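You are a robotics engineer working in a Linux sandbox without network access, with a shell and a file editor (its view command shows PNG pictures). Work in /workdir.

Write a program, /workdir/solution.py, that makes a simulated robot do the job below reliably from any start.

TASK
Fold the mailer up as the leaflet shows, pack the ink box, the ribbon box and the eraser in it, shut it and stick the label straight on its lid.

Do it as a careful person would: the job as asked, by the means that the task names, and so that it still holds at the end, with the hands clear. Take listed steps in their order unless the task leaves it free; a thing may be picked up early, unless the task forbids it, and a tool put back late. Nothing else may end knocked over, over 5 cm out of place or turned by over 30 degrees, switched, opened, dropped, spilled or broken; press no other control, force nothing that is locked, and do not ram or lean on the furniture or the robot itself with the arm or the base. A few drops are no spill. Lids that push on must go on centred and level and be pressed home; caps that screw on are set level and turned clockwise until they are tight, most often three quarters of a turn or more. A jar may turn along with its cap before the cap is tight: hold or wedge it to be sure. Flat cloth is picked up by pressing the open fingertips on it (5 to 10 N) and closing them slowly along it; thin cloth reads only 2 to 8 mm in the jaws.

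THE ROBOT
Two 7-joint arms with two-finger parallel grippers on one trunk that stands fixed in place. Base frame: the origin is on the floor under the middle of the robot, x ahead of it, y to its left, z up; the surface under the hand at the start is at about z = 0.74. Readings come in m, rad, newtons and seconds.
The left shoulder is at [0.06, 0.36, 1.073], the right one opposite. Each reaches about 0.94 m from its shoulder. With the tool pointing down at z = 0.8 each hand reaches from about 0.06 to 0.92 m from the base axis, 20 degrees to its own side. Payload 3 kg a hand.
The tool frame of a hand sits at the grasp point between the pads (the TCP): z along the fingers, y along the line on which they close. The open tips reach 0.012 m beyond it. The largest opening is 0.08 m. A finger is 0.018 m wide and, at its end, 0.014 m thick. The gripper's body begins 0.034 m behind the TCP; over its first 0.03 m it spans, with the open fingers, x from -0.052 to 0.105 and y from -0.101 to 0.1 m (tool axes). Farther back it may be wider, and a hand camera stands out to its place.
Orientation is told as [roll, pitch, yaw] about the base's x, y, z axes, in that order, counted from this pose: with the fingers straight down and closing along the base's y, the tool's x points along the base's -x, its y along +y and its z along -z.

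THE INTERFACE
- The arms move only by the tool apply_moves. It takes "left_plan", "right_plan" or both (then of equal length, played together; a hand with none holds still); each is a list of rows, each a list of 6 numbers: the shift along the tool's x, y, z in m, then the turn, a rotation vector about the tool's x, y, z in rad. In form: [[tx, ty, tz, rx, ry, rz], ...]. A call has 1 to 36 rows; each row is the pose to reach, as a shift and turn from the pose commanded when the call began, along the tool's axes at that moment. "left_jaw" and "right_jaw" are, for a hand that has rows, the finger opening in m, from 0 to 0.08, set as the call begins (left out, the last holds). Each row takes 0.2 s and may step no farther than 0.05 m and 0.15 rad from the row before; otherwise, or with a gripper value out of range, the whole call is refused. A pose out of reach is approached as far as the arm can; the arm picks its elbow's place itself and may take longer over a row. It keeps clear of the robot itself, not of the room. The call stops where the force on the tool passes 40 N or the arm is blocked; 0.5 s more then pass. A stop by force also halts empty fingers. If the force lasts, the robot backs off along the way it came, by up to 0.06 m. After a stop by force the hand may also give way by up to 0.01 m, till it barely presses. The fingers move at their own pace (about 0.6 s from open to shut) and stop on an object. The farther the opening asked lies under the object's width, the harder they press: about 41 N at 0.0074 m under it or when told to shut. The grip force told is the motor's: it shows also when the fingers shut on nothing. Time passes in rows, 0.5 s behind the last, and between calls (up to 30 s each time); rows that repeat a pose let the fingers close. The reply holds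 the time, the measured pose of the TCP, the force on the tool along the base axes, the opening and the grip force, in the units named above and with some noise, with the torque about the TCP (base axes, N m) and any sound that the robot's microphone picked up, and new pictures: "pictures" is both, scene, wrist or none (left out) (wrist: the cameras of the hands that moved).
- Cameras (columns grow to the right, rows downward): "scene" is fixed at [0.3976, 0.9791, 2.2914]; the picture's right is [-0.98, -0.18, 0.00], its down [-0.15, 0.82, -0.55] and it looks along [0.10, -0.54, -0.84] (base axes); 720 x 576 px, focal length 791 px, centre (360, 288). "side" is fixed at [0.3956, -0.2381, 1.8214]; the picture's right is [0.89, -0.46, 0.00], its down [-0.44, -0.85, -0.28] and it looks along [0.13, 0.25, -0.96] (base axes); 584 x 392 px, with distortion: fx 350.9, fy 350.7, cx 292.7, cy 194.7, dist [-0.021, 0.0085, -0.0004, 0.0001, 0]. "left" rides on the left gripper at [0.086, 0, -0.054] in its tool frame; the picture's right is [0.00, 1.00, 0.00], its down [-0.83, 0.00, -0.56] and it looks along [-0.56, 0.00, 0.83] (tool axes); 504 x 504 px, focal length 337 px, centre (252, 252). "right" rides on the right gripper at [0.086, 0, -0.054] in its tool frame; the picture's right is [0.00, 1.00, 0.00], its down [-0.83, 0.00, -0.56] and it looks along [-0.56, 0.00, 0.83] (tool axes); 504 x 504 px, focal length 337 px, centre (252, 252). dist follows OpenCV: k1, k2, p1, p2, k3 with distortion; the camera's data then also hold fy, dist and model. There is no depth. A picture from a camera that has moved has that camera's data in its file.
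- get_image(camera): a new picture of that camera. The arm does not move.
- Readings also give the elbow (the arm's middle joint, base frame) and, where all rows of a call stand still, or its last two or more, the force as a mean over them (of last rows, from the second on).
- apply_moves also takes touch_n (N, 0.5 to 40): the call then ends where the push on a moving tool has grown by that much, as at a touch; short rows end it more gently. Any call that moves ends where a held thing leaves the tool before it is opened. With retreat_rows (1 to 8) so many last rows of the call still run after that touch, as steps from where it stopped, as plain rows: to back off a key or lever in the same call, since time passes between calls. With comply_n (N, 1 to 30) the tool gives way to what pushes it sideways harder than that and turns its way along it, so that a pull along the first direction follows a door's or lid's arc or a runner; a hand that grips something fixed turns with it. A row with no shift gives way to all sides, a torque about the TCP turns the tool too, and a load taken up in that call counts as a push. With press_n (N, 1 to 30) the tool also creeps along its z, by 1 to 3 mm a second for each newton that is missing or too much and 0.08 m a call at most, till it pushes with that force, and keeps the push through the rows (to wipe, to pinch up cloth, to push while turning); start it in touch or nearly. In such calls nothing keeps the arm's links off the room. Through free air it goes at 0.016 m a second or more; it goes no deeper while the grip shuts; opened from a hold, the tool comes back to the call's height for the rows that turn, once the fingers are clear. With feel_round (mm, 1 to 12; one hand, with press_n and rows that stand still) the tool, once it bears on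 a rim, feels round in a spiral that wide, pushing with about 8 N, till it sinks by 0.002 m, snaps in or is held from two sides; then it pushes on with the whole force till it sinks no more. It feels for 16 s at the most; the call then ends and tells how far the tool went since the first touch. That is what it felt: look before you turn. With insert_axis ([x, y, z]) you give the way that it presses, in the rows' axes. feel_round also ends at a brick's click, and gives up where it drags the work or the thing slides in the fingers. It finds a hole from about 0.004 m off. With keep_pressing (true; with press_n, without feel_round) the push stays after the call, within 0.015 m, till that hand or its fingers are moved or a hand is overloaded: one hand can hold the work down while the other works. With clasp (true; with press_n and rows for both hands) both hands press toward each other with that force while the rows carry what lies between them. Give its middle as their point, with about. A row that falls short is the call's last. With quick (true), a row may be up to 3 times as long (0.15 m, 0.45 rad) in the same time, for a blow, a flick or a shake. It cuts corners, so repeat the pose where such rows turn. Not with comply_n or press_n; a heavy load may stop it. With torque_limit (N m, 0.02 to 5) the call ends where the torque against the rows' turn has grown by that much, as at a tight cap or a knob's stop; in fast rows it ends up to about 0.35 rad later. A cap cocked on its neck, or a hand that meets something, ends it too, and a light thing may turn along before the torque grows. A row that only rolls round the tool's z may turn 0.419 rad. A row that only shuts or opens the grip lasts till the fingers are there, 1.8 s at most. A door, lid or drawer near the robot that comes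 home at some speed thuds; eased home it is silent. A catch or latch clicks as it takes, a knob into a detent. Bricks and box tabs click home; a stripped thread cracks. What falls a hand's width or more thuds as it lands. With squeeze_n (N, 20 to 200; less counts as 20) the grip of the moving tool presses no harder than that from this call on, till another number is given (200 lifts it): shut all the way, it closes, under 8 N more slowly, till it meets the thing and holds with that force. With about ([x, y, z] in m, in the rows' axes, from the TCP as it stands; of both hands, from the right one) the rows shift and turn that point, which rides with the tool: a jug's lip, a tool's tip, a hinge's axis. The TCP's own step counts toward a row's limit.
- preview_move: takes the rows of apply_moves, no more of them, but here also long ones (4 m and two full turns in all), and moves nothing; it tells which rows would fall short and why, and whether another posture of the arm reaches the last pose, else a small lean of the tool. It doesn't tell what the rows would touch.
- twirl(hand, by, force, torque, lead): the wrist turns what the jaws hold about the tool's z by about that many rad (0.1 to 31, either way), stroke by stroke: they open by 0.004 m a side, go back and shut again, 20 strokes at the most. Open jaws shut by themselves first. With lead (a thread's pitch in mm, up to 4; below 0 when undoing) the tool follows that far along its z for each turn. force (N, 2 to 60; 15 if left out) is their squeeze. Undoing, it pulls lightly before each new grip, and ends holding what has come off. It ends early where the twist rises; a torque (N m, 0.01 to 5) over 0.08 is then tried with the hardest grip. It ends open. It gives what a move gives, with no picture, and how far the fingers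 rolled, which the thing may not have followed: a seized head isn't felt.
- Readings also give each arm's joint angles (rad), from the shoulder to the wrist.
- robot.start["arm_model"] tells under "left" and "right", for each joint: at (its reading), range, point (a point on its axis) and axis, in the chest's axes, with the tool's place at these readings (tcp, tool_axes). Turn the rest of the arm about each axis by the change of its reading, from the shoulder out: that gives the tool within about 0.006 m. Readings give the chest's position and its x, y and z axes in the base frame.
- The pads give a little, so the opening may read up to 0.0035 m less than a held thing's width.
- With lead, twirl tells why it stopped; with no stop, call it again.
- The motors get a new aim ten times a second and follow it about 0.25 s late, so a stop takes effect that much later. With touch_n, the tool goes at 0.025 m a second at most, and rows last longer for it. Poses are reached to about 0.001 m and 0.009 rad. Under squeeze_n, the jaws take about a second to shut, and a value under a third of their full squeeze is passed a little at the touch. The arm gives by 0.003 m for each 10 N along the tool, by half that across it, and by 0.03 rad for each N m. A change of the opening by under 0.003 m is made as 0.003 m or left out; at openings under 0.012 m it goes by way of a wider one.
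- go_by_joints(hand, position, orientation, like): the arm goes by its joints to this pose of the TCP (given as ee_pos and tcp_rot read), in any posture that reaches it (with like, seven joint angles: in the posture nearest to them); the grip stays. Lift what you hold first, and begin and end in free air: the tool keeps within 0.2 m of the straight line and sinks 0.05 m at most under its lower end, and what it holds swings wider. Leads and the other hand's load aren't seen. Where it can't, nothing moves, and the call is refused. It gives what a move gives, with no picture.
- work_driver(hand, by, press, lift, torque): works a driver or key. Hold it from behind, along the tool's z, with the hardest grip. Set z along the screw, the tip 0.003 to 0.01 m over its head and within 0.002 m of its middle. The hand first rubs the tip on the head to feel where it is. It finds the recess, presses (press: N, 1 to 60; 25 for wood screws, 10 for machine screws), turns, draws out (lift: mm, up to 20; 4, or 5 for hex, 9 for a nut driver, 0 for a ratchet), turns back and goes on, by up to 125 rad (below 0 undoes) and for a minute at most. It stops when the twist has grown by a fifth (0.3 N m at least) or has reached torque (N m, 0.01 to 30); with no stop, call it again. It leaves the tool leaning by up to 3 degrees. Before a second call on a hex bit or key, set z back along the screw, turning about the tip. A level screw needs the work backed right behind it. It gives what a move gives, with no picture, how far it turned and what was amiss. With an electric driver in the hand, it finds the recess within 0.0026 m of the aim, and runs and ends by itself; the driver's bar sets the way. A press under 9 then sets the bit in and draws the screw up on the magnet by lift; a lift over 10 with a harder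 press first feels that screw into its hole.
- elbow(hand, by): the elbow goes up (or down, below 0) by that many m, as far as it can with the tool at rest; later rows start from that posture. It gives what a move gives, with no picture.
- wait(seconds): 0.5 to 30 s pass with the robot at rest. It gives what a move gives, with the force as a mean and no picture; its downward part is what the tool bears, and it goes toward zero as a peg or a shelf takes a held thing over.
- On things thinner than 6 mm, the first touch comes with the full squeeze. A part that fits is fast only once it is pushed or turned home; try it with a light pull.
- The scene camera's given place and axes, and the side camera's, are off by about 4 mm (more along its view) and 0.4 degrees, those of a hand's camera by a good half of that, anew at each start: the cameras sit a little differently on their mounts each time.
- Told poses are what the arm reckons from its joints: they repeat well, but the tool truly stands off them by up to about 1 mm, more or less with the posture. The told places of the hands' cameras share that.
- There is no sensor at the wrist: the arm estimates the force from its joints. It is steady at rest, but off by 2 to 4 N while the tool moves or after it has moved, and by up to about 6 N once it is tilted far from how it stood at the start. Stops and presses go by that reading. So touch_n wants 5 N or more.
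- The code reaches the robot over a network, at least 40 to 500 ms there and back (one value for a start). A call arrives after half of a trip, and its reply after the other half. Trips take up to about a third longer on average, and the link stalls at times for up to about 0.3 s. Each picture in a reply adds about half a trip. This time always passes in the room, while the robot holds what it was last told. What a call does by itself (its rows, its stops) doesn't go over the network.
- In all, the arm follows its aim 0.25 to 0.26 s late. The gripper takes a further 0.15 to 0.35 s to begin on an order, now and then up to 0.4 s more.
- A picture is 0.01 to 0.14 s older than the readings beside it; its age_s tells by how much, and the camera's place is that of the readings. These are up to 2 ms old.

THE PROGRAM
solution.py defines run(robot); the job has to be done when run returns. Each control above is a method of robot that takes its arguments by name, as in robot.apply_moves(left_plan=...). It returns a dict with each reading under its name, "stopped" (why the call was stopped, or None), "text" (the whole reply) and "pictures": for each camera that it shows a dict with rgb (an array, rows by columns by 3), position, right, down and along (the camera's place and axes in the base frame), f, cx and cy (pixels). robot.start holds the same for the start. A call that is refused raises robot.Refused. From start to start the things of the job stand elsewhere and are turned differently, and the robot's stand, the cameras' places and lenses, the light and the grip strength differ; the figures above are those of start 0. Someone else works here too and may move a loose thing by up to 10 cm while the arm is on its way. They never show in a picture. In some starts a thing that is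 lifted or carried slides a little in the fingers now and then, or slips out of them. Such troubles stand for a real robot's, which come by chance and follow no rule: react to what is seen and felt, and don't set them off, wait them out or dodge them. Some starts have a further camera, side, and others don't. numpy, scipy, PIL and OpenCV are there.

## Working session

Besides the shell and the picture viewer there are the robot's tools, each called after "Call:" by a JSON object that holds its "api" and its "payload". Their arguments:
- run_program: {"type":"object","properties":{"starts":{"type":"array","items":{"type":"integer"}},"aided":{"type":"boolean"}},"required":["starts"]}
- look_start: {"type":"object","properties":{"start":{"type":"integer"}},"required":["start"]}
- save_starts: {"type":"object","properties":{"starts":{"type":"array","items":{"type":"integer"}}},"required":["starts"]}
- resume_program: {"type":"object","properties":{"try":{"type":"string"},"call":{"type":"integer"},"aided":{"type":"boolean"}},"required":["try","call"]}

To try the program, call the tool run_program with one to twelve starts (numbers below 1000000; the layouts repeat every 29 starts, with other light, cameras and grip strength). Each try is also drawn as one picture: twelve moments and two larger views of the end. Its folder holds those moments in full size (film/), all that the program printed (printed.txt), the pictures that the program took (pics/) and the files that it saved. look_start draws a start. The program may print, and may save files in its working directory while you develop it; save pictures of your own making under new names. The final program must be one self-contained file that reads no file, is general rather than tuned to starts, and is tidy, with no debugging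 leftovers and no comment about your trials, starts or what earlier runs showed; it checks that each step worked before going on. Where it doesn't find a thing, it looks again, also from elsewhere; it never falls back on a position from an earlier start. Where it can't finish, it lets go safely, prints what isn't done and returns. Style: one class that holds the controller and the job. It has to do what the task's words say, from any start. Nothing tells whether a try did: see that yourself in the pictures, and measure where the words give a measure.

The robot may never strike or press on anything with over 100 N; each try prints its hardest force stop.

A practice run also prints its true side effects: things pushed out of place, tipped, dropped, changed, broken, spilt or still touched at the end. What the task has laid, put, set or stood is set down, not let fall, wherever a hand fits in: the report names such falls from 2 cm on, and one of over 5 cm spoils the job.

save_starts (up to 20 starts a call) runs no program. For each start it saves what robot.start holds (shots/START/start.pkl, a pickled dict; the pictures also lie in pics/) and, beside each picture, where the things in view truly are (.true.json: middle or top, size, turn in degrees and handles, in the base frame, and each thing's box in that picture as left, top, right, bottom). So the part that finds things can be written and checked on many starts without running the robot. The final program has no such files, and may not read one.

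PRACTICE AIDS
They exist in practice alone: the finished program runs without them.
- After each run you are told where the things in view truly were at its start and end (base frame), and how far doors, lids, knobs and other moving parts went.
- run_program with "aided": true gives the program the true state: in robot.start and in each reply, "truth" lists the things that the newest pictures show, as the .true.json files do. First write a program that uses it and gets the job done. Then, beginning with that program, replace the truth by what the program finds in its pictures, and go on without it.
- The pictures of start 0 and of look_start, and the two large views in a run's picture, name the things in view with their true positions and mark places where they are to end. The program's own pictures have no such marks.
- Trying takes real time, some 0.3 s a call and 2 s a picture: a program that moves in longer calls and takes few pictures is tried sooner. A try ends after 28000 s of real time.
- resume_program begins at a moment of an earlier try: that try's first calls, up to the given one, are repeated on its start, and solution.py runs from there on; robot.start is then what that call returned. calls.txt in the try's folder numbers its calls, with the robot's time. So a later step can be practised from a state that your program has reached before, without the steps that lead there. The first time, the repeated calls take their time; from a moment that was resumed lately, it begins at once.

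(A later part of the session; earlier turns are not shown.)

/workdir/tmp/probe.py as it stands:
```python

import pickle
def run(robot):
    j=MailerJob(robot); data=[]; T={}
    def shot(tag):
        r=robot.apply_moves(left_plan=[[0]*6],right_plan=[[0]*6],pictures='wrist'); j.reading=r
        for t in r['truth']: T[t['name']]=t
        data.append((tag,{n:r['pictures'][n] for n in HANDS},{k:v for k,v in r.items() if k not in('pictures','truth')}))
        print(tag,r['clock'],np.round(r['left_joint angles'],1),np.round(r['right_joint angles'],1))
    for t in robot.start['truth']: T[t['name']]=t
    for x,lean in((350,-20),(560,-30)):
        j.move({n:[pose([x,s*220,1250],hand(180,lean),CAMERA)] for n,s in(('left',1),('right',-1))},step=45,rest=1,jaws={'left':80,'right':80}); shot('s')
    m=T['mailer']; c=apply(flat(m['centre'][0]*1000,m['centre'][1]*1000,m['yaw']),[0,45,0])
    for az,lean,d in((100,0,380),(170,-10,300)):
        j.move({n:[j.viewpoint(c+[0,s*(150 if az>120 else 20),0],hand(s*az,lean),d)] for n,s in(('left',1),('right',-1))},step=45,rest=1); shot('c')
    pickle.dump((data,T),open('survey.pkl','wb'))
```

View /workdir/runs/120_start121/film.png

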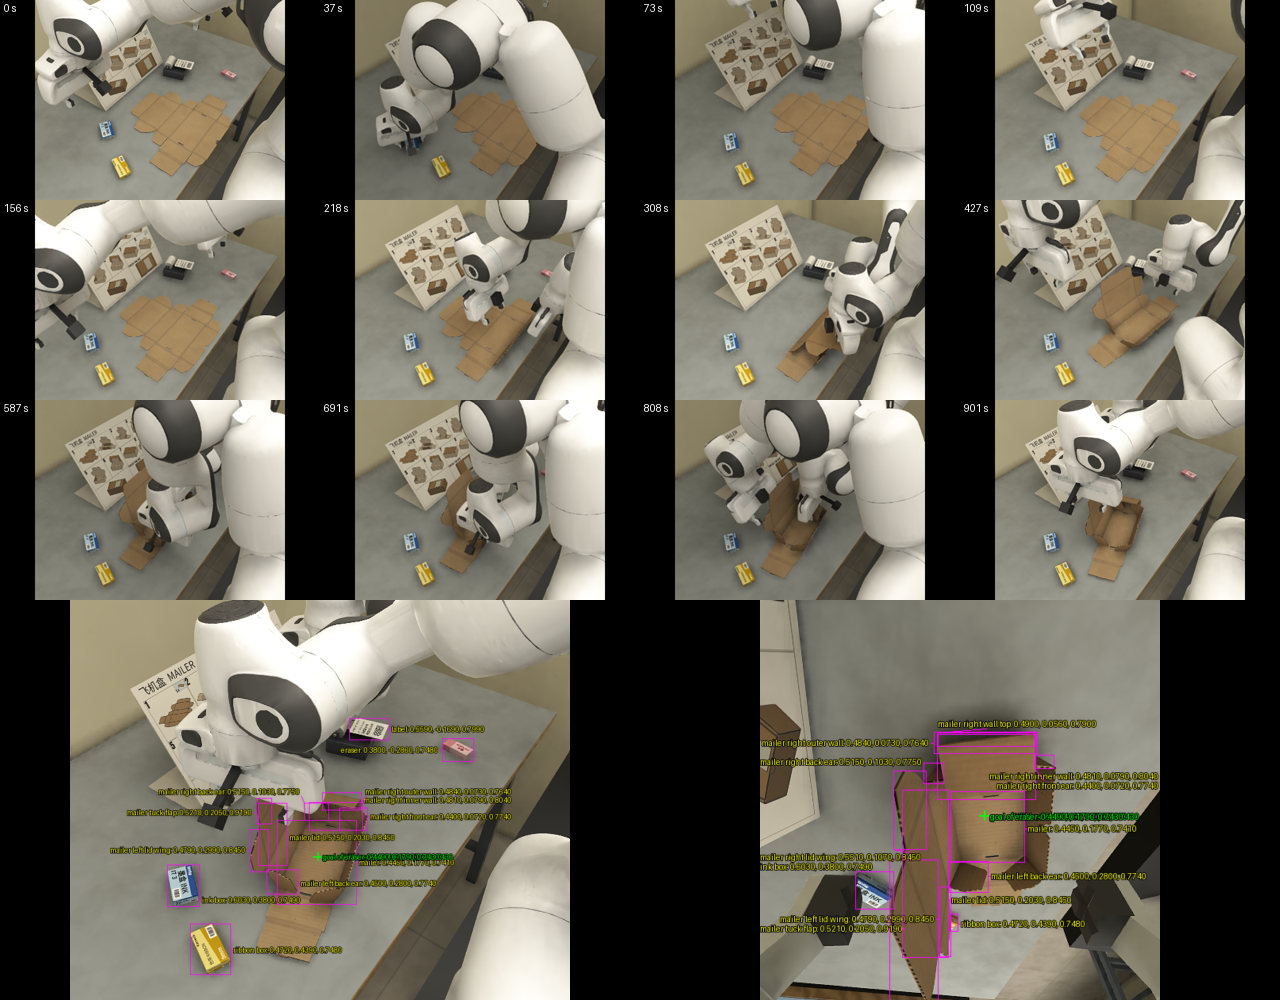

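View /workdir/runs/120_start120/film.png

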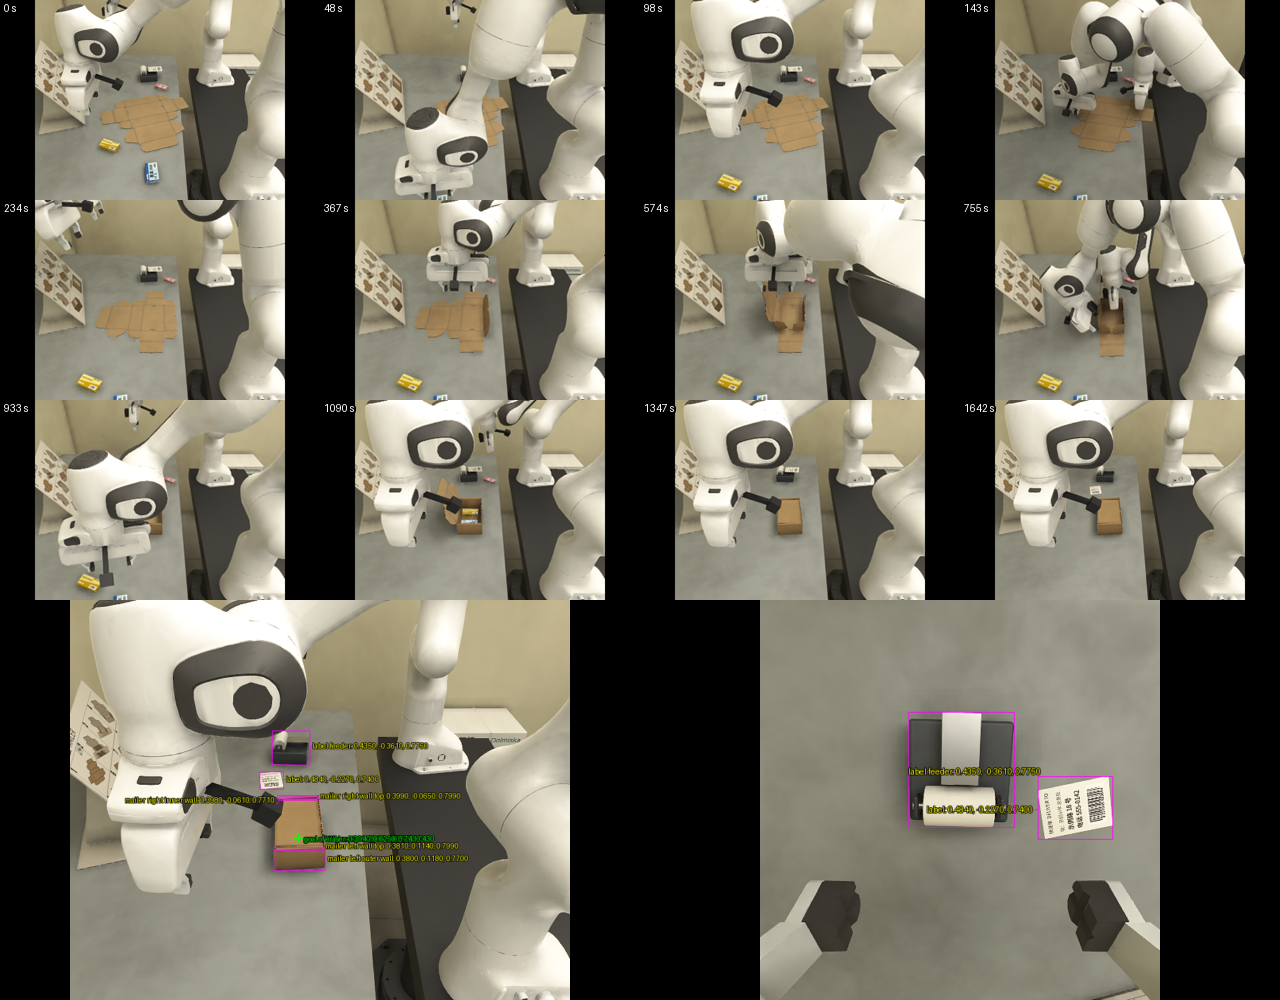

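```bash
cd /workdir; cp solution.py dev/final_120.py; cp -r src src_120; ls runs/120_start121 runs/120_start121/pics | head -80; cat dev/mk.sh; ls dev; head -c 1500 runs/120_start121/calls.txt
```

```text
runs/120_start121:
calls.txt
film
film.png
pics
printed.txt
solution.py

runs/120_start121/pics:
000_left.json
000_left.png
000_right.json
000_right.png
000_scene.json
000_scene.png
000_side.json
000_side.png
007_left.json
007_left.png
007_right.json
007_right.png
013_left.json
013_left.png
013_right.json
013_right.png
019_left.json
019_left.png
034_left.json
034_left.png
049_left.json
049_left.png
049_right.json
049_right.png
055_left.json
055_left.png
055_right.json
055_right.png
064_left.json
064_left.png
064_right.json
064_right.png
079_left.json
079_left.png
079_right.json
079_right.png
087_left.json
087_left.png
087_right.json
087_right.png
094_left.json
094_left.png
099_left.json
099_left.png
107_right.json
107_right.png
112_right.json
112_right.png
118_left.json
118_left.png
118_right.json
118_right.png
155_left.json
155_left.png
155_right.json
155_right.png
202_left.json
202_left.png
202_right.json
202_right.png
228_left.json
228_left.png
228_right.json
228_right.png
260_left.json
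260_left.png
260_right.json
260_right.png
287_left.json
287_left.png
287_right.json
#!/bin/bash
# usage: mk.sh 'python body of run(robot)'
cd /workdir; (cat src/*.py | sed '/^def run(robot)/,$d'; cat dev/stub.py dev/probe.py; echo "def run(robot):"; echo "$1" | sed 's/^/    /') > solution.py; python3 -m pyflakes solution.py 2>/dev/null; python3 -m py_compile solution.py
__pycache__
arms.py
chk.py
cols.py
dry.py
ed.py
final.sh
final_119.py
final_120.py
fk.py
ik.py
last.sh
layouts.py
lc.sh
lg.sh
lib.py
mk.sh
model.py
mont.py
n1.py
n2.py
n3.py
n4.py
pl.py
post.py
probe.py
rect.py
steps.py
stub.py
t1.py
t2.py
t3.py
t4.py
tops.py
vt.py
wrap.py
1 1.6 s apply_moves
2 2.8 s go_by_joints
3 3.9 s apply_moves
4 5.6 s apply_moves
5 6.8 s apply_moves
6 7.8 s apply_moves
7 10.4 s apply_moves
8 12.4 s apply_moves
9 14.1 s apply_moves
10 15.3 s apply_moves
11 16.0 s apply_moves
12 20.1 s apply_moves
13 21.2 s apply_moves
14 23.6 s apply_moves
15 24.7 s apply_moves
16 25.5 s apply_moves
17 27.5 s apply_moves
18 29.3 s apply_moves
19 31.4 s apply_moves
20 34.0 s apply_moves
21 35.3 s apply_moves
22 37.1 s apply_moves
23 38.6 s apply_moves
24 39.8 s apply_moves
25 41.4 s apply_moves
26 42.5 s apply_moves
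27 43.3 s apply_moves
28 45.2 s apply_moves
29 47.2 s apply_moves
30 49.5 s apply_moves
31 51.8 s apply_moves
32 53.1 s apply_moves
33 55.1 s apply_moves
34 56.6 s apply_moves
35 58.0 s apply_moves
36 59.1 s apply_moves
37 61.7 s apply_moves
38 62.9 s apply_moves
39 63.6 s apply_moves
40 66.3 s apply_moves
41 68.2 s apply_moves
42 70.7 s apply_moves
43 72.6 s apply_moves
44 73.4 s apply_moves
45 78.3 s apply_moves
46 79.4 s apply_moves
47 84.4 s apply_moves
48 85.6 s apply_moves
49 86.8 s apply_moves
50 87.5 s apply_moves
51 89.8 s apply_moves
52 91.9 s apply_moves
53 93.5 s apply_moves
54 97.0 s apply_moves
55 98.8 s apply_moves
56 103.9 s apply_moves
57 105.5 s apply_moves
58 106.6 s apply_moves
59 109.4 s apply_moves
60 110.5 s apply_moves
61 111.3 s apply_moves
62 113.0 s apply_moves
63 114.2 s go_by_joints
64 115.3 s apply_moves
65 117.1 s apply_moves
66 118.4 s go_by_joints
67 119.6 s apply_moves
68 120.3 s apply_moves
69 
```

```bash
cd /workdir; cat dev/stub.py; cat dev/lg.sh dev/lc.sh dev/last.sh; dev/mk.sh 'dev(robot,["work()"])'
```

```text
# ======================= dev stub
import os, pickle, time, sys, traceback
SH={'mailer front wall':'front','mailer back wall':'back','mailer lid':'lid','mailer tuck flap':'tuck'}
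for s_ in HANDS:
    for a_,b_ in(('front ear','front ear'),('back ear','back ear'),('outer wall','outer'),('wall top','ridge'),('inner wall','inner'),('lid wing','wing')): SH[f'mailer {s_} {a_}']=f'{s_} {b_}'
def ab(n): return n if ' ' not in n else n[0].upper()+''.join(w[0] for w in n.split()[1:])
class Spy:
    def __init__(s,r):
        s.r=r; s.start=r.start; s.Refused=r.Refused; s.n=0; s.T={}; s.now={}; s.job=None; s.f=open('log.txt','w'); s.up(r.start)
    def up(s,r):
        if 'truth' in r:
            s.now={t['name']:t for t in r['truth']}; s.moved=''
            for n in('mailer','label feeder',*ITEMS):
                if n in s.now and n in s.T:
                    d=1e3*(np.array(s.now[n]['centre'])-s.T[n]['centre'])
                    if np.linalg.norm(d)>(3 if n=='label feeder' else 14): s.moved+=f" MOVED {n} {d.round()} {wrap(s.now[n]['yaw']-s.T[n]['yaw']):.0f}"
            s.T.update(s.now)
    def line(s,r,names=HANDS):
        j=s.job; o=''
        if 'left_ee_pos' not in r: return o
        B=np.eye(4) if j.base is None else np.linalg.inv(j.base)
        for h in names:
            R=Rotation.from_euler('xyz',r[h+'_tcp_rot']).as_matrix()@hand(180); p=apply(B,1e3*np.array(r[h+'_ee_pos'])+R[:,2]*TIP); F=B[:3,:3]@r.get(h+'_mean force',r[h+'_wrist_force'])
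            o+=f" {h[0].upper()}({p[0]:.1f},{p[1]:.1f},{p[2]:.1f}) F({F[0]:.0f},{F[1]:.0f},{F[2]:.0f}) o{r[h+'_opening']*1e3:.1f}{'g%.0f'%r[h+'_grasp_force'] if s.both else ''} q{r[h+'_joint angles'][2]:.1f},{r[h+'_joint angles'][4]:.1f},{r[h+'_joint angles'][5]:.1f}"
        m=s.now.get('mailer')
        if m and j.base is not None:
            p=apply(B,1e3*np.array(m['centre'])); o+=f" M({p[0]:.0f},{p[1]:.0f},{p[2]:.0f} y{wrap(m['yaw']-heading(j.base)):.0f} t{m['tilt']})"
        t=s.now.get('label')
        if t and s.lab and j.label is not None:
            F=np.linalg.inv(j.label) if np.linalg.norm(1e3*np.array(t['centre'])-j.label[:3,3])<100 else B; p=apply(F,1e3*np.array(t['centre'])); o+=f" LAB({p[0]:.0f},{p[1]:.0f},{p[2]:.0f} y{wrap(t['yaw']+heading(F)):.0f} t{t['tilt']})"
        o+=' '+' '.join(f"{ab(SH[n])}={t['now']:.0f}" for n,t in sorted(s.now.items(),key=lambda x:SH.get(x[0],'')) if n in SH and abs(t['now'])>.7)
        o+=getattr(s,'moved','')
        if r.get('stopped'): o+=' STOP '+r['stopped'][:110]
        for l in r['text'].split('\n'):
            if any(w in l for w in('heard','short','leant','out of reach')): o+=' | '+l[:160]
        return o
    check=told=lab=both=False
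    def margin(s,a):
        hs=[h for h in HANDS if h+'_plan' in a]; j=s.job
        if len(hs)!=1: return ''
        h=hs[0]; rows=np.array(a[h+'_plan']); A=j.aim[h]; d=apply(j.aim[PARTNER[h]],(0,0,-100))-apply(A,rows[-1,:3]*1000+(0,0,-100)); d[2]=0
        if np.linalg.norm(d)>420 or abs(rows[:,:3]).max()<.008: return ''
        d=A[:3,:3].T@d/np.linalg.norm(d); o=''
        for m in(24,12):
            t=s.r.preview_move(**{h+'_plan':(rows+[*d*m/1000,0,0,0]).tolist()})['text']; s.n+=1
            if 'short by' not in t: break
            o=f' MARGIN<{m} '+re.search(r'row \d+: [^;]*',t).group(0)[:50]+f'/{len(rows)}'
        return o
    def __getattr__(s,k):
        fn=getattr(s.r,k)
        def call(**a):
            mg=s.margin(a) if k=='apply_moves' and s.check else ''
            r=fn(**a); s.n+=1; s.up(r); names=[h for h in HANDS if h+'_plan' in a or a.get('hand')==h]
            if k=='go_by_joints' and not s.told: s.told=True; s.f.write(r['text'][:300].replace('\n',' / ')+' ... '+r['text'][-200:].replace('\n',' / ')+'\n')
            fr=[f.name for f in traceback.extract_stack() if f.filename==__file__ or f.filename.endswith('solution.py')]
            fr=[f for f in fr if f not in('run','call','move','go','wrapped','<module>','ensure','<lambda>','work')]
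            if s.both: names=HANDS
            s.f.write(f"[{s.n}] {r.get('clock',0):.0f}s {'.'.join(fr[-2:])}{s.line(r,names)}{mg}\n"); s.f.flush(); return r
        return call
def dev(robot,stages,resume=None,check=False):
    spy=Spy(robot); spy.check=check; j=MailerJob(spy); spy.job=j
    if resume:
        import glob
        S=pickle.load(open(glob.glob('/workdir/runs/%s/state_%d.pkl'%resume)[0],'rb')); j.__dict__.update({k:v for k,v in S.items() if v is not None}); spy.n=resume[1]
    mf=open('marks.txt','w')
    sv=j.overview
    def overview(*a):
        V=sv(*a); pickle.dump(([{k:v for k,v in w.items() if k in('hand','told','f','cx','cy')} for w in V],spy.T),open('views_%d.pkl'%spy.n,'wb')); return V
    dv=j.develop
    def develop(name,pic):
        pickle.dump((name,pic,{k:v for k,v in j.reading.items() if k!='pictures'},{k:v for k,v in j.__dict__.items() if k in('base','angle','mount','grey','brown','items')},spy.now),open('look_%03d_%s.pkl'%(spy.n,name),'wb')); return dv(name,pic)
    j.develop=develop
    def mark(tag):
        pickle.dump({k:v for k,v in j.__dict__.items() if k not in('robot','reading') and not callable(v)},open('state_%d.pkl'%spy.n,'wb'))
        print(f'[{spy.n}] {j.reading["clock"]:.0f}s',tag,spy.line(j.reading,()),flush=True,file=mf)
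    fl=j.find_label
    def find_label(): spy.lab=True; fl()
    j.find_label=find_label
    en=j.ensure
    def ensure(*a,**k): en(*a,**k); mark('ok')
    j.ensure=ensure
    j.mark=mark; j.spy=lambda: spy
    for st in stages:
        try: (st(j) if callable(st) else eval('j.'+st))
        except RuntimeError as e: print('FAILED',st,e); mark('fail'); break
        mark(st if isinstance(st,str) else st.__name__)
#!/bin/bash
# usage: lg.sh run_glob from to
f=$(ls -d /workdir/runs/$1* | head -1)/log.txt
awk -F'[][]' -v a=${2:-0} -v b=${3:-9999} '$2>=a && $2<=b' $f | sed -E 's/ q[-0-9.,]+//g; s/dev\.//; s/^\[([0-9]+)\] [0-9]+s/\1/; s/ y-?0 t0\)/)/; s/ [LR][bf]e=7[4-8]//g; s/the arm would meet the other arm/arm/; s/stopped in //; s/the force on the tool passed its limit//' | cut -c1-${4:-160}
#!/bin/bash
# compact log without latched-wall angles
/workdir/dev/lg.sh $1 $2 $3 400 | sed -E 's/ (back|front|[LR](be|fe|i|o|r))=(8[6-9]|9[0-2])//g' | grep -v -E ' (watch|overview)\.' | cut -c1-${4:-150}
#!/bin/bash
d=$(ls -d /workdir/runs/* | tail -${1:-1} | head -1); echo $d; cat $d/printed.txt
```

Call:
{"api": "run_program", "payload": {"starts": [120,121], "aided": true}}

```text
start 120: the program ran to its end; ended at 1467 s after 626 calls; force stops 1, the hardest at 40 N; side effects: none; picture: runs/121_start120/film.png
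truly, at the start (base frame, m): mailer middle [0.413, -0.049, 0.741], turned 19.0 degrees; ink box middle [0.361, 0.313, 0.749], turned -81.0 degrees; mailer inside top [0.412, -0.045, 0.743], turned 19.0 degrees; ribbon box middle [0.539, 0.192, 0.748], turned 159.0 degrees; eraser middle [0.341, -0.247, 0.748], turned -28.0 degrees; label middle [0.38, -0.369, 0.799], turned -82.0 degrees; mailer right lid wing middle [0.458, 0.135, 0.741], turned to 0.0 degrees (shut 90.0, open 0.0); mailer right back ear middle [0.494, 0.062, 0.741], turned to 0.0 degrees (shut 90.0, open 0.0); mailer right inner wall middle [0.588, 0.012, 0.741], turned to -0.0 degrees (shut 90.0, open 0.0); mailer tuck flap middle [0.337, 0.171, 0.741], turned to -0.0 degrees (shut 90.0, open 0.0); label feeder middle [0.417, -0.364, 0.775], turned -82.0 degrees; mailer right wall top middle [0.559, 0.002, 0.741], turned to -0.0 degrees (shut 90.0, open 0.0); mailer lid middle [0.361, 0.101, 0.741], turned to -0.0 degrees (shut 90.0, open 0.0); mailer right outer wall middle [0.529, -0.009, 0.741], turned to -0.0 degrees (shut 90.0, open 0.0); mailer back wall middle [0.387, 0.027, 0.741], turned to -0.0 degrees (shut 90.0, open 0.0); mailer right front ear middle [0.545, -0.086, 0.741], turned to -0.0 degrees (shut 90.0, open 0.0)
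truly, at the end (base frame, m): mailer middle [0.39, 0.021, 0.741], turned -85.0 degrees; ink box middle [0.388, 0.066, 0.752], turned 4.0 degrees; mailer inside top [0.394, 0.022, 0.743], turned -85.0 degrees; ribbon box middle [0.392, -0.02, 0.751], turned -176.0 degrees; eraser middle [0.398, 0.019, 0.751], turned 5.0 degrees; label middle [0.393, 0.002, 0.798], turned -86.0 degrees; label feeder middle [0.417, -0.364, 0.775], turned -82.0 degrees; mailer left wall top middle [0.383, 0.111, 0.799], turned to 87.5 degrees (shut 90.0, open 0.0); mailer left back ear middle [0.412, 0.113, 0.768], turned to 89.4 degrees (shut 90.0, open 0.0); mailer right wall top middle [0.398, -0.069, 0.799], turned to 87.5 degrees (shut 90.0, open 0.0); mailer left outer wall middle [0.383, 0.115, 0.77], turned to 89.5 degrees (shut 90.0, open 0.0); mailer left inner wall middle [0.384, 0.107, 0.771], turned to 91.8 degrees (shut 90.0, open 0.0); mailer left lid wing middle [0.385, 0.098, 0.776], turned to 103.2 degrees (shut 90.0, open 0.0); mailer right outer wall middle [0.398, -0.072, 0.77], turned to 89.5 degrees (shut 90.0, open 0.0); mailer left front ear middle [0.354, 0.109, 0.769], turned to 89.4 degrees (shut 90.0, open 0.0); mailer right back ear middle [0.426, -0.066, 0.768], turned to 89.4 degrees (shut 90.0, open 0.0)
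truly, parts that move: mailer right lid wing turns from 90 (shut) to 0 (open) degrees: 0 at the start, -0.4 to 172 on the way, 91.9 at the end; mailer right back ear turns from 90 (shut) to 0 (open) degrees: 0 at the start, -1.2 to 145.5 on the way, 89.4 at the end; mailer right inner wall turns from 90 (shut) to 0 (open) degrees: -0 at the start, -0.1 to 154.5 on the way, 91.8 at the end; mailer tuck flap turns from 90 (shut) to 0 (open) degrees: -0 at the start, -2.5 to 112.4 on the way, 88 at the end; mailer right wall top turns from 90 (shut) to 0 (open) degrees: -0 at the start, -1.6 to 90.8 on the way, 87.5 at the end; mailer lid turns from 90 (shut) to 0 (open) degrees: -0 at the start, -58 to 91.5 on the way, 91.5 at the end; mailer right outer wall turns from 90 (shut) to 0 (open) degrees: -0 at the start, -0 to 90.5 on the way, 89.5 at the end; mailer back wall turns from 90 (shut) to 0 (open) degrees: -0 at the start, -0 to 91.3 on the way, 91.2 at the end
done

start 121: the program ran to its end; ended at 1034 s after 506 calls; force stops 5, the hardest at 53 N; side effects: none; picture: runs/121_start121/film.png
truly, at the start (base frame, m): mailer middle [0.343, 0.099, 0.741], turned -89.0 degrees; ink box middle [0.6, 0.305, 0.749], turned 147.0 degrees; mailer inside top [0.347, 0.099, 0.743], turned -89.0 degrees; ribbon box middle [0.447, 0.388, 0.748], turned -24.0 degrees; eraser middle [0.38, -0.286, 0.748], turned -8.0 degrees; label middle [0.559, -0.169, 0.799], turned -73.0 degrees; label feeder middle [0.595, -0.158, 0.775], turned -73.0 degrees; mailer right lid wing middle [0.503, -0.001, 0.741], turned to 0.0 degrees (shut 90.0, open 0.0); mailer right inner wall middle [0.345, -0.085, 0.741], turned to -0.0 degrees (shut 90.0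, open 0.0); mailer right back ear middle [0.423, -0.012, 0.741], turned to 0.0 degrees (shut 90.0, open 0.0); mailer right wall top middle [0.345, -0.054, 0.741], turned to -0.0 degrees (shut 90.0, open 0.0); mailer left lid wing middle [0.501, 0.204, 0.741], turned to 0.0 degrees (shut 90.0, open 0.0); mailer right outer wall middle [0.344, -0.023, 0.741], turned to -0.0 degrees (shut 90.0, open 0.0); mailer left back ear middle [0.42, 0.213, 0.741], turned to 0.0 degrees (shut 90.0, open 0.0); mailer left inner wall middle [0.341, 0.284, 0.741], turned to -0.0 degrees (shut 90.0, open 0.0); mailer left wall top middle [0.341, 0.253, 0.741], turned to -0.0 degrees (shut 90.0, open 0.0)
truly, at the end (base frame, m): mailer middle [0.399, 0.176, 0.781], turned -83.0 degrees; ink box middle [0.603, 0.379, 0.749], turned 146.0 degrees; mailer inside top [0.402, 0.177, 0.778], turned -83.0 degrees; ribbon box middle [0.493, 0.429, 0.748], turned -23.0 degrees; eraser middle [0.38, -0.286, 0.748], turned -8.0 degrees; label middle [0.559, -0.169, 0.799], turned -73.0 degrees; mailer left front ear middle [0.384, 0.272, 0.834], turned to 69.9 degrees (shut 90.0, open 0.0); mailer right front ear middle [0.41, 0.08, 0.832], turned to 73.1 degrees (shut 90.0, open 0.0); mailer right inner wall middle [0.456, 0.081, 0.818], turned to 72.3 degrees (shut 90.0, open 0.0); mailer right wall top middle [0.452, 0.054, 0.811], turned to 40.3 degrees (shut 90.0, open 0.0); mailer right outer wall middle [0.43, 0.068, 0.795], turned to 52.2 degrees (shut 90.0, open 0.0); mailer left wall top middle [0.38, 0.329, 0.782], turned to 0.9 degrees (shut 90.0, open 0.0); mailer front wall middle [0.379, 0.173, 0.844], turned to 69.5 degrees (shut 90.0, open 0.0); mailer left outer wall middle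 [0.384, 0.297, 0.782], turned to 1.2 degrees (shut 90.0, open 0.0); mailer left inner wall middle [0.377, 0.36, 0.783], turned to 0.9 degrees (shut 90.0, open 0.0); mailer left back ear middle [0.438, 0.275, 0.772], turned to 80.9 degrees (shut 90.0, open 0.0)
truly, parts that move: mailer right lid wing turns from 90 (shut) to 0 (open) degrees: 0 at the start, -0.9 to 0 on the way, -0.8 at the end; mailer right inner wall turns from 90 (shut) to 0 (open) degrees: -0 at the start, -0.1 to 154.6 on the way, 72.3 at the end; mailer right back ear turns from 90 (shut) to 0 (open) degrees: 0 at the start, -1.6 to 149 on the way, 81.3 at the end; mailer right wall top turns from 90 (shut) to 0 (open) degrees: -0 at the start, -1.5 to 81.9 on the way, 40.3 at the end; mailer left lid wing turns from 90 (shut) to 0 (open) degrees: 0 at the start, -1.5 to 0.9 on the way, 0.8 at the end; mailer right outer wall turns from 90 (shut) to 0 (open) degrees: -0 at the start, -3.1 to 90.9 on the way, 52.2 at the end; mailer left back ear turns from 90 (shut) to 0 (open) degrees: 0 at the start, -1.4 to 149.2 on the way, 80.9 at the end; mailer left inner wall turns from 90 (shut) to 0 (open) degrees: -0 at the start, -0 to 1.2 on the way, 0.9 at the end
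trouble: stopped in row 3 (left hand): the force on the tool passed its limit at 53 N (the readings are from after the stop); the commanded pose is now the measured one
trouble: the side wall did not fold over the ears
trouble: the side wall did not fold over the ears
trouble: the side wall did not fold over the ears
trouble: the mailer does not look as it should
trouble: the mailer does not look as it should
not done: roll sides, pack items, shut lid, stick label
```

```bash
cd /workdir; cp dev/final_120.py solution.py; cat runs/121_start121/marks.txt | cut -c1-200; n=$(grep -n 'pinch_front' runs/121_start121/log.txt | head -1 | cut -d: -f1); dev/lg.sh 121_start121 $((n-6)) $((n+62)) 200
```

```text
[11] 16s label spot 2.10  M(4,2,1 y0 t0) 
[44] 70s label spot 2.10  M(4,2,1 y0 t0) 
[67] 118s label spot 2.09  M(-3,-2,1 y0 t0) 
[122] 227s inspect 0.95 front=67 |  M(1,-0,2 y-0 t0) 
[122] 227s ok  M(1,-0,2 y-0 t0) 
[163] 321s inspect 0.91 front=67 lid=17 tuck=1 back=53 |  M(0,-1,2 y-1 t0) Lbe=-1 lid=14 Rbe=-1 tuck=1
[163] 321s ok  M(0,-1,2 y-1 t0) Lbe=-1 lid=14 Rbe=-1 tuck=1
[186] 368s inspect 0.90 back=53 lid=17 tuck=1 Lfe=-16 Rfe=-15 front=87 |  M(-0,-1,2 y0 t0) Lbe=-1 Lfe=-15 lid=14 Rbe=-1 Rfe=-15 tuck=1
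[186] 368s ok  M(-0,-1,2 y0 t0) Lbe=-1 Lfe=-15 lid=14 Rbe=-1 Rfe=-15 tuck=1
[212] 424s inspect 0.91 front=69 back=61 lid=13 tuck=1 Lfe=-11 Lbe=78 |  M(0,-0,2 y0 t0) Lbe=79 Lfe=-10 lid=13 Rbe=-1 Rfe=-13 Ro=-2 tuck=1
[239] 482s inspect 0.90 front=55 back=59 lid=13 tuck=3 Lfe=61 Lbe=40 |  M(1,-0,2 y-0 t0) Lbe=81 Lfe=63 lid=13 Rbe=-1 Rfe=-10 Ro=-1 tuck=1
[261] 530s inspect 0.91 front=60 back=57 lid=14 tuck=2 Lfe=69 Lbe=82 |  M(1,-1,2 y-0 t0) Lbe=82 Lfe=71 lid=13 Rbe=-1 Rfe=-10 tuck=1
[261] 530s ok  M(1,-1,2 y-0 t0) Lbe=82 Lfe=71 lid=13 Rbe=-1 Rfe=-10 tuck=1
[287] 584s inspect 0.76 front=53 back=58 lid=12 tuck=3 Rfe=58 Rbe=27 |  M(1,1,2 y1 t0) Lbe=82 Lfe=70 Lw=-2 lid=13 Rbe=78 Rfe=53 tuck=1
[309] 630s inspect 0.90 front=59 back=59 lid=12 tuck=3 Rfe=71 Rbe=82 |  M(0,-1,2 y0 t0) Lbe=82 Lfe=70 Lw=-2 lid=13 Rbe=81 Rfe=73 tuck=1
[309] 630s ok  M(0,-1,2 y0 t0) Lbe=82 Lfe=70 Lw=-2 lid=13 Rbe=81 Rfe=73 tuck=1
[363] 750s inspect 0.37 lid=35 tuck=-69 Ro=50 Rr=49 Ri=79 |  M(1,-2,1 y-1 t0) Lbe=81 Lfe=70 lid=13 Rbe=81 Ri=79 Ro=51 Rr=20 Rw=-1
[366] 753s inspect 0.58 lid=31 tuck=-11 Ro=50 Rr=48 Ri=51 |  M(1,-1,1 y-0 t0) Lbe=81 Lfe=70 lid=13 Rbe=81 Ri=79 Ro=51 Rr=20 Rw=-1
[404] 835s inspect 0.76 lid=27 tuck=-8 Ro=50 Rr=47 Ri=66 |  M(1,0,1 y-0 t0) Lbe=81 Lw=1 lid=13 Rbe=81 Rfe=73 Ri=79 Ro=51 Rr=22 Rw=-1
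[442] 915s inspect 0.81 lid=18 tuck=-4 Ro=50 Rr=52 Ri=54 |  M(1,-0,1 y-0 t0) Lbe=81 Lw=1 lid=13 Rbe=81 Rfe=73 Ri=79 Ro=52 Rr=24 Rw=-1
[490] 1016s inspect 0.11 lid=-103 tuck=82 Ro=59 Rr=74 Ri=91 |  M(-4,-11,41 y-7 t49) front=70 Lfe=70 Li=1 Lo=1 Lr=1 Rbe=81 Rfe=73 Ri=72 Ro=52 Rr=40
[494] 1020s inspect 0.14 lid=-105 tuck=23 Ro=59 Rr=103 Ri=96 |  M(-3,-12,41 y-4 t49) front=70 Lfe=70 Li=1 Lo=1 Lr=1 Rbe=81 Rfe=73 Ri=72 Ro=52 Rr=40
[497] 1024s inspect 0.15 lid=-104 tuck=24 Ro=51 Rr=20 Ri=185 |  M(-2,-12,41 y-5 t49) front=70 Lbe=81 Lfe=70 Li=1 Lo=1 Lr=1 Rfe=73 Ri=72 Ro=52 Rr=40
[500] 1027s inspect 0.16 lid=-105 tuck=25 Ro=55 Rr=31 Ri=174 |  M(-2,-13,41 y-5 t49) front=70 Lfe=70 Li=1 Lo=1 Lr=1 Rbe=81 Rfe=73 Ri=72 Ro=52 Rr=40
[503] 1031s inspect 0.16 lid=-104 tuck=23 Ro=50 Rr=18 Ri=190 |  M(-2,-12,41 y-5 t49) front=70 Lbe=81 Lfe=70 Li=1 Lo=1 Lr=1 Rfe=73 Ri=72 Ro=52 Rr=40
[506] 1034s inspect 0.15 lid=-105 tuck=25 Ro=50 Rr=17 Ri=191 |  M(-2,-13,41 y-5 t49) front=70 Lbe=81 Lfe=70 Li=1 Lo=1 Lr=1 Rfe=73 Ri=72 Ro=52 Rr=40
[506] 1034s work()  M(-2,-13,41 y-5 t49) front=70 Lbe=81 Lfe=70 Li=1 Lo=1 Lr=1 Rfe=73 Ri=72 Ro=52 Rr=40
309 watch.look L(-144.1,40.1,245.9) F(-0,-1,-1) o80.1 R(144.2,40.3,246.2) F(1,-0,-1) o79.6 M(-0,1,2 y1 t0) Lbe=82 Lfe=70 Lw=-2 lid=13 Rbe=81 Rfe=73 tuck=1
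310 travel.glide R(214.0,-22.2,189.7) F(2,-0,-1) o4.4 M(0,-1,2) Lbe=82 Lw=-2 lid=13 Rbe=81 Rfe=73 Ro=-2 tuck=1
311 travel.glide R(213.8,-22.6,109.5) F(1,-0,-1) o4.4 M(0,-1,2) Lw=-2 lid=13 Rbe=81 Rfe=73 Ro=-2 tuck=1
312 travel.glide L(-66.4,-64.6,194.3) F(0,0,-2) o70.0 M(0,-1,2) front=59 Lfe=70 Lw=-2 Rbe=81 Rfe=73 Ro=-2 tuck=1
313 travel.glide L(-65.7,-64.2,109.9) F(0,1,-0) o70.0 M(0,-1,2) front=59 Lbe=82 Lfe=70 Rbe=81 Rfe=73 Ro=-2
314 fold_side.pinch_front L(-66.5,-64.2,62.5) F(-1,0,0) o70.0 M(0,-1,2) front=59 Lbe=82 Lfe=70 Rfe=73 Ro=-2
315 fold_side.pinch_front L(-66.0,-64.4,24.0) F(0,1,-1) o70.0 M(0,-1,2) back=58 front=59 Lbe=82 Lfe=70 Rfe=73
316 fold_side.pinch_front L(-66.2,-51.2,28.0) F(-0,-4,12) o2.7 M(0,-0,5 y0 t2) back=60 front=90 Lbe=82 Lfe=70 Lo=3 Rfe=73
317 pinch_front.nudge L(-65.0,-50.8,27.0) F(5,-8,27) o2.7 M(0,1,2) back=60 front=90 Lbe=82 Lfe=70 Lo=1 Rfe=73
318 fly.glide R(234.0,-22.0,29.9) F(2,-0,-1) o4.4 M(0,1,2) back=60 front=90 Lbe=82 Lfe=70 Lo=1
319 fold_inner.bite R(212.2,-22.9,3.2) F(0,-1,5) o4.4 M(0,1,2) front=90 Lbe=82 Lfe=70 Lo=1 Rfe=73
320 fold_inner.bite R(230.0,-22.1,2.0) F(1,-1,-0) o4.4 M(0,1,2) front=90 Lbe=82 Lfe=70 Lo=1 Rfe=73
321 fold_inner.bite R(229.4,-22.3,1.1) F(0,-1,-1) o4.4 M(0,1,2) front=90 Lbe=82 Lfe=70 Lo=1 Rfe=73
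322 feel.nudge R(227.4,-22.2,1.0) F(4,-1,1) o4.1 M(-1,1,2) front=90 Lbe=82 Lfe=70 Lo=1 Rfe=73
323 feel.nudge R(226.9,-22.1,1.0) F(7,-1,0) o3.7 M(-1,2,2) front=90 Lbe=82 Lfe=70 Lo=1 Rfe=73
324 feel.nudge R(226.9,-22.0,1.1) F(6,-0,0) o3.7 M(-1,2,2) front=90 Lbe=82 Lfe=70 Lo=1 Rfe=73
325 feel.nudge R(226.5,-22.1,0.9) F(9,1,1) o3.2 M(-1,2,2) front=90 Lbe=82 Lfe=70 Lo=1 Rfe=73
326 fold_side.fold_inner R(219.3,-22.4,31.3) F(0,-2,-1) o4.4 M(-2,2,2) front=90 Lbe=82 Lfe=70 Lo=1 Rfe=73 Ri=13
327 fold_side.fold_inner R(232.2,-22.6,3.2) F(0,-2,0) o4.4 M(-2,2,2) back=60 front=90 Lbe=82 Lfe=70 Lo=1 Ri=13
328 fold_side.fold_inner R(189.1,-22.4,43.4) F(3,2,1) o4.3 M(-2,2,2) front=90 Lbe=82 Lfe=70 Lo=1 Rbe=81 Rfe=73 Ri=61 Rr=12
329 fold_side.fold_inner R(121.4,0.2,15.6) F(1,2,1) o4.4 M(-2,3,2) front=90 Lbe=82 Lfe=70 Lo=1 Rbe=81 Rfe=80 Ri=155 Rr=13
330 fold_side.fold_inner R(183.0,-0.4,80.0) F(1,-1,-2) o4.4 M(-2,4,2) front=90 Lbe=82 Lfe=70 Lo=1 Rbe=81 Rfe=73 Ri=81 Rr=1
331 fold_side.lift_outer R(159.3,-14.9,22.3) F(1,-1,-0) o40.5 M(-2,4,2) front=90 Lbe=82 Lfe=70 Lo=1 Rbe=81 Rfe=73 Ri=81 Rr=1
332 fold_side.lift_outer R(155.6,-15.9,22.9) F(-1,-2,-0) o2.7 M(-2,4,2) front=89 Lbe=82 Lfe=70 Lo=1 Rbe=81 Rfe=73 Ri=87 Rr=2
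333 fold_side.lift_outer R(104.2,-15.3,83.3) F(2,-3,0) o2.7 M(-1,4,2) front=89 Lbe=82 Lfe=70 Lo=1 Rbe=81 Rfe=88 Ri=32 Ro=74 Rr=-2
334 fold_side.lift_outer R(103.4,-14.7,80.7) F(0,-2,0) o19.7 M(-1,4,2) front=89 Lbe=82 Lfe=70 Lo=1 Rbe=81 Rfe=85 Ri=76 Ro=48 Rr=1
335 fold_side.lift_outer R(115.0,-15.4,84.1) F(1,-1,-0) o80.1 M(-1,4,2) front=89 Lbe=82 Lfe=70 Lo=1 Rbe=81 Rfe=82 Ri=78 Ro=34 Rr=1
336 fold_side.push_outer R(117.7,-15.4,46.0) F(2,-1,-2) o80.1 M(-1,4,2) front=89 Lbe=82 Lfe=70 Lo=1 Rbe=81 Rfe=82 Ri=78 Ro=32 Rr=1
337 fold_side.push_outer R(62.7,-15.0,73.8) F(5,-1,-3) o80.1 M(-1,4,2) front=89 Lbe=82 Lfe=70 Lo=1 Rbe=88 Rfe=89 Ri=79 Ro=88 Rr=2
338 fold_side.push_outer R(67.0,-15.5,71.4) F(5,0,-2) o70.0 M(-1,4,2) front=89 Lbe=82 Lfe=70 Lo=1 Rbe=89 Rfe=89 Ri=79 Ro=89 Rr=1
339 fold_side.push_outer R(69.7,-14.8,69.2) F(4,-0,-1) o63.2 M(-1,4,2) front=89 Lbe=82 Lfe=70 Lo=1 Rbe=89 Rfe=89 Ri=78 Ro=88 Rr=1
340 fold_side.push_outer R(73.4,-14.8,67.6) F(4,-0,-1) o56.3 M(-1,4,2) front=89 Lbe=82 Lfe=70 Lo=1 Rbe=88 Rfe=89 Ri=78 Ro=88 Rr=1
341 fold_side.push_outer R(75.4,-14.8,65.7) F(4,-1,-1) o50.3 M(-1,4,2) front=89 Lbe=82 Lfe=70 Lo=1 Rbe=88 Rfe=89 Ri=78 Ro=88 Rr=1
342 fold_side.push_outer R(73.6,-14.7,31.0) F(3,-2,1) o44.4 M(-2,4,2) front=89 Lbe=82 Lfe=70 Lo=1 Rbe=88 Rfe=89 Ri=123 Ro=87 Rr=5
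343 steady_back.palm R(72.9,-18.7,25.1) F(6,-2,14) o43.9 M(-1,4,1) front=89 Lbe=82 Lfe=70 Lo=1 Rbe=89 Rfe=89 Ri=129 Ro=89 Rr=2
344 fold_side.steady_back L(-66.7,-51.4,23.9) F(0,0,0) o29.8 M(-2,4,1) front=73 Lbe=82 Lfe=70 Lo=1 Rbe=90 Rfe=90 Ri=127 Ro=90 Rr=3
345 fold_side.steady_back L(-65.8,-47.0,63.1) F(-0,0,0) o29.8 M(-2,5,1) back=60 front=72 Lbe=82 Lfe=70 Rbe=89 Rfe=89 Ri=126 Ro=90 Rr=4
346 fly.glide L(-84.9,137.5,66.1) F(0,1,-0) o80.1 M(-2,5,1) back=60 front=70 Lbe=82 Lw=-1 lid=13 Rbe=89 Rfe=89 Ri=126 Ro=89 Rr=4
347 fly.glide L(-84.7,115.1,46.9) F(2,-1,-2) o80.1 M(-2,5,1) back=62 front=70 Lbe=82 Lw=-1 lid=13 Rbe=89 Rfe=89 Ri=126 Ro=90 Rr=4
348 fold_side.steady_back L(-85.0,62.4,46.7) F(-2,3,-2) o79.9 M(-3,3,2 y1 t0) back=90 front=70 Lbe=82 Rbe=90 Rfe=89 Ri=126 Ro=90 Rr=4
349 fold_side.palm R(66.5,-16.6,19.9) F(8,-1,27) o47.3 M(-14,2,1 y2 t0) back=89 front=70 Lbe=82 lid=8 Rbe=100 Rfe=93 Ri=114 Ro=91 Rr=30
350 latch.palm R(65.7,-17.9,19.9) F(2,3,11) o29.8 M(-15,1,1 y2 t0) back=88 front=70 Lbe=81 lid=8 Rbe=89 Rfe=89 Ri=116 Ro=90 Rr=37
351 latch.palm R(68.5,-20.6,20.1) F(-1,-0,5) o28.6 M(-12,1,2 y1 t0) back=87 front=70 Lbe=81 lid=10 Rbe=89 Rfe=89 Ri=115 Ro=89 Rr=39
352 latch.palm R(70.1,-20.3,20.3) F(-1,-1,2) o28.4 M(-11,-0,2 y1 t0) back=87 front=70 Lbe=81 lid=10 Rbe=89 Rfe=89 Ri=115 Ro=89 Rr=39
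353 latch.palm R(70.1,-20.3,20.2) F(-1,-1,2) o28.2 M(-11,-0,2 y1 t0) back=87 front=70 Lbe=81 lid=10 Rbe=89 Rfe=89 Ri=115 Ro=89 Rr=39
354 recover.let_go L(-84.8,62.5,46.6) F(-0,2,-2) o80.1 M(-11,-0,2 y1 t0) back=87 front=70 Lbe=81 lid=10 Rbe=89 Rfe=89 Ri=115 Ro=89 Rr=40
355 let_go.glide L(-85.2,90.6,116.7) F(-3,1,-1) o80.1 M(-10,2,2) front=69 Lbe=81 lid=11 Rbe=89 Rfe=89 Ri=114 Ro=89 Rr=40
356 recover.let_go R(72.1,-19.0,20.4) F(2,-1,4) o48.1 M(-6,3,1) front=69 Lbe=81 lid=12 Rbe=89 Rfe=89 Ri=109 Ro=89 Rr=32
357 let_go.glide R(71.9,-14.4,89.0) F(1,-0,-1) o49.0 M(2,6,57 y1 t4) back=73 front=69 Lbe=81 lid=13 Rbe=88 Rfe=88 Ri=104 Ro=86 Rr=23 MOVED mailer [ 3. -8. 56.] 1
358 travel.glide R(197.0,43.1,247.0) F(0,-1,-1) o79.9 M(-9,-9,1 y2 t0) back=70 Lbe=81 Lfe=70 Li=1 Lr=1 lid=13 Rw=-1 MOVED mailer [-15.  12. -56.] 1
359 travel.straighten R(197.6,42.2,246.3) F(0,0,0) o79.9 M(-9,-9,1 y2 t0) back=70 Lbe=81 Lfe=70 Li=1 Lr=1 lid=13 Rw=-1
360 travel.glide R(144.1,40.0,246.1) F(1,-1,-1) o79.9 M(-9,-9,1 y2 t0) back=70 Lbe=81 Lfe=70 Li=1 Lr=1 lid=13 Rw=-1
361 travel.glide L(-144.5,39.7,246.2) F(-2,0,-1) o80.1 M(-9,-9,1 y2 t0) Lbe=81 lid=13 Rbe=81 Rfe=73 Ri=79 Ro=51 Rr=20 Rw=-1
362 travel.glide L(-144.3,39.8,246.1) F(-2,0,-0) o80.1 M(-9,-9,1 y2 t0) Lbe=81 Lfe=70 lid=13 Rbe=81 Ri=79 Ro=51 Rr=20 Rw=-1
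363 watch.look L(-144.3,39.8,246.1) F(-2,0,-0) o80.1 R(144.0,39.9,246.0) F(2,-1,-1) o79.9 M(-9,-9,1 y2 t0) Lbe=81 Lfe=70 lid=13 Rbe=81 Ri=79 Ro=51 Rr=20 Rw=-1
364 travel.glide L(-144.5,39.9,245.9) F(1,0,-0) o80.1 M(1,-2,1 y-1 t0) Lbe=81 Lfe=70 lid=13 Rbe=81 Ri=79 Ro=51 Rr=20 Rw=-1
365 travel.glide R(144.3,39.6,246.2) F(1,-1,-1) o79.9 M(1,-2,1 y-1 t0) Lbe=81 Lfe=70 lid=13 Rbe=81 Ri=79 Ro=51 Rr=20 Rw=-1
366 watch.look L(-144.9,39.9,245.7) F(1,1,0) o80.1 R(144.4,39.6,246.2) F(2,-1,-1) o79.9 M(1,-2,1 y-1 t0) Lbe=81 Lfe=70 lid=13 Rbe=81 Ri=79 Ro=51 Rr=20 Rw=-1
367 side_latched.look L(-145.1,40.0,245.7) F(1,1,0) o80.1 R(144.2,41.1,246.3) F(2,-1,-1) o79.9 M(1,-1,1) Lbe=81 Lfe=70 lid=13 Rbe=81 Ri=79 Ro=51 Rr=20 Rw=-1
368 travel.glide R(215.1,-22.2,189.6) F(1,0,-0) o3.6 M(1,-0,1) Lbe=81 lid=13 Rbe=81 Rfe=73 Ri=79 Ro=51 Rr=20 Rw=-1
369 travel.straighten R(214.9,-22.2,189.7) F(1,0,-0) o3.6 M(1,-0,1) Lbe=81 lid=13 Rbe=81 Rfe=73 Ri=79 Ro=51 Rr=20 Rw=-1
370 travel.glide R(215.3,-22.0,110.2) F(2,-2,0) o3.6 M(1,-0,1) lid=13 Rbe=81 Rfe=73 Ri=79 Ro=51 Rr=20 Rw=-1
371 travel.glide L(-67.0,-60.6,195.4) F(0,1,-2) o70.0 M(1,-0,1) Lfe=70 lid=13 Rbe=81 Rfe=73 Ri=79 Ro=51 Rr=20 Rw=-1
372 travel.glide L(-65.8,-60.8,110.0) F(-1,2,1) o70.0 M(1,-0,1) front=68 Lbe=81 Lfe=70 Rfe=73 Ri=79 Ro=51 Rr=20 Rw=-1
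373 fold_side.pinch_front L(-67.0,-60.4,62.3) F(0,1,-0) o70.0 M(1,-0,1) back=70 front=68 Lbe=81 Lfe=70 Lr=1 Ri=79 Ro=51 Rr=20
374 fold_side.pinch_front L(-67.1,-59.9,24.7) F(0,1,-0) o70.0 M(1,-0,1) back=70 front=68 Lbe=81 Lfe=70 Li=1 Lr=1 Ri=79 Ro=51 Rr=20
375 fold_side.pinch_front L(-66.9,-50.9,26.2) F(1,-1,5) o2.7 M(0,1,2 y-0 t1) back=67 front=90 Lbe=81 Lfe=70 Li=1 Lr=1 Ri=79 Ro=44 Rr=20
376 pinch_front.nudge L(-66.5,-50.3,25.9) F(2,-5,22) o2.7 M(0,1,2) back=67 front=90 Lbe=81 Lfe=70 Li=1 Lr=1 Ri=79 Ro=44 Rr=20
377 fold_side.push_outer R(117.2,-14.5,46.0) F(2,-0,-1) o79.9 M(0,1,2) front=90 Lbe=81 Lfe=70 Lr=1 Rbe=81 Rfe=85 Ri=94 Ro=46 Rr=22
```

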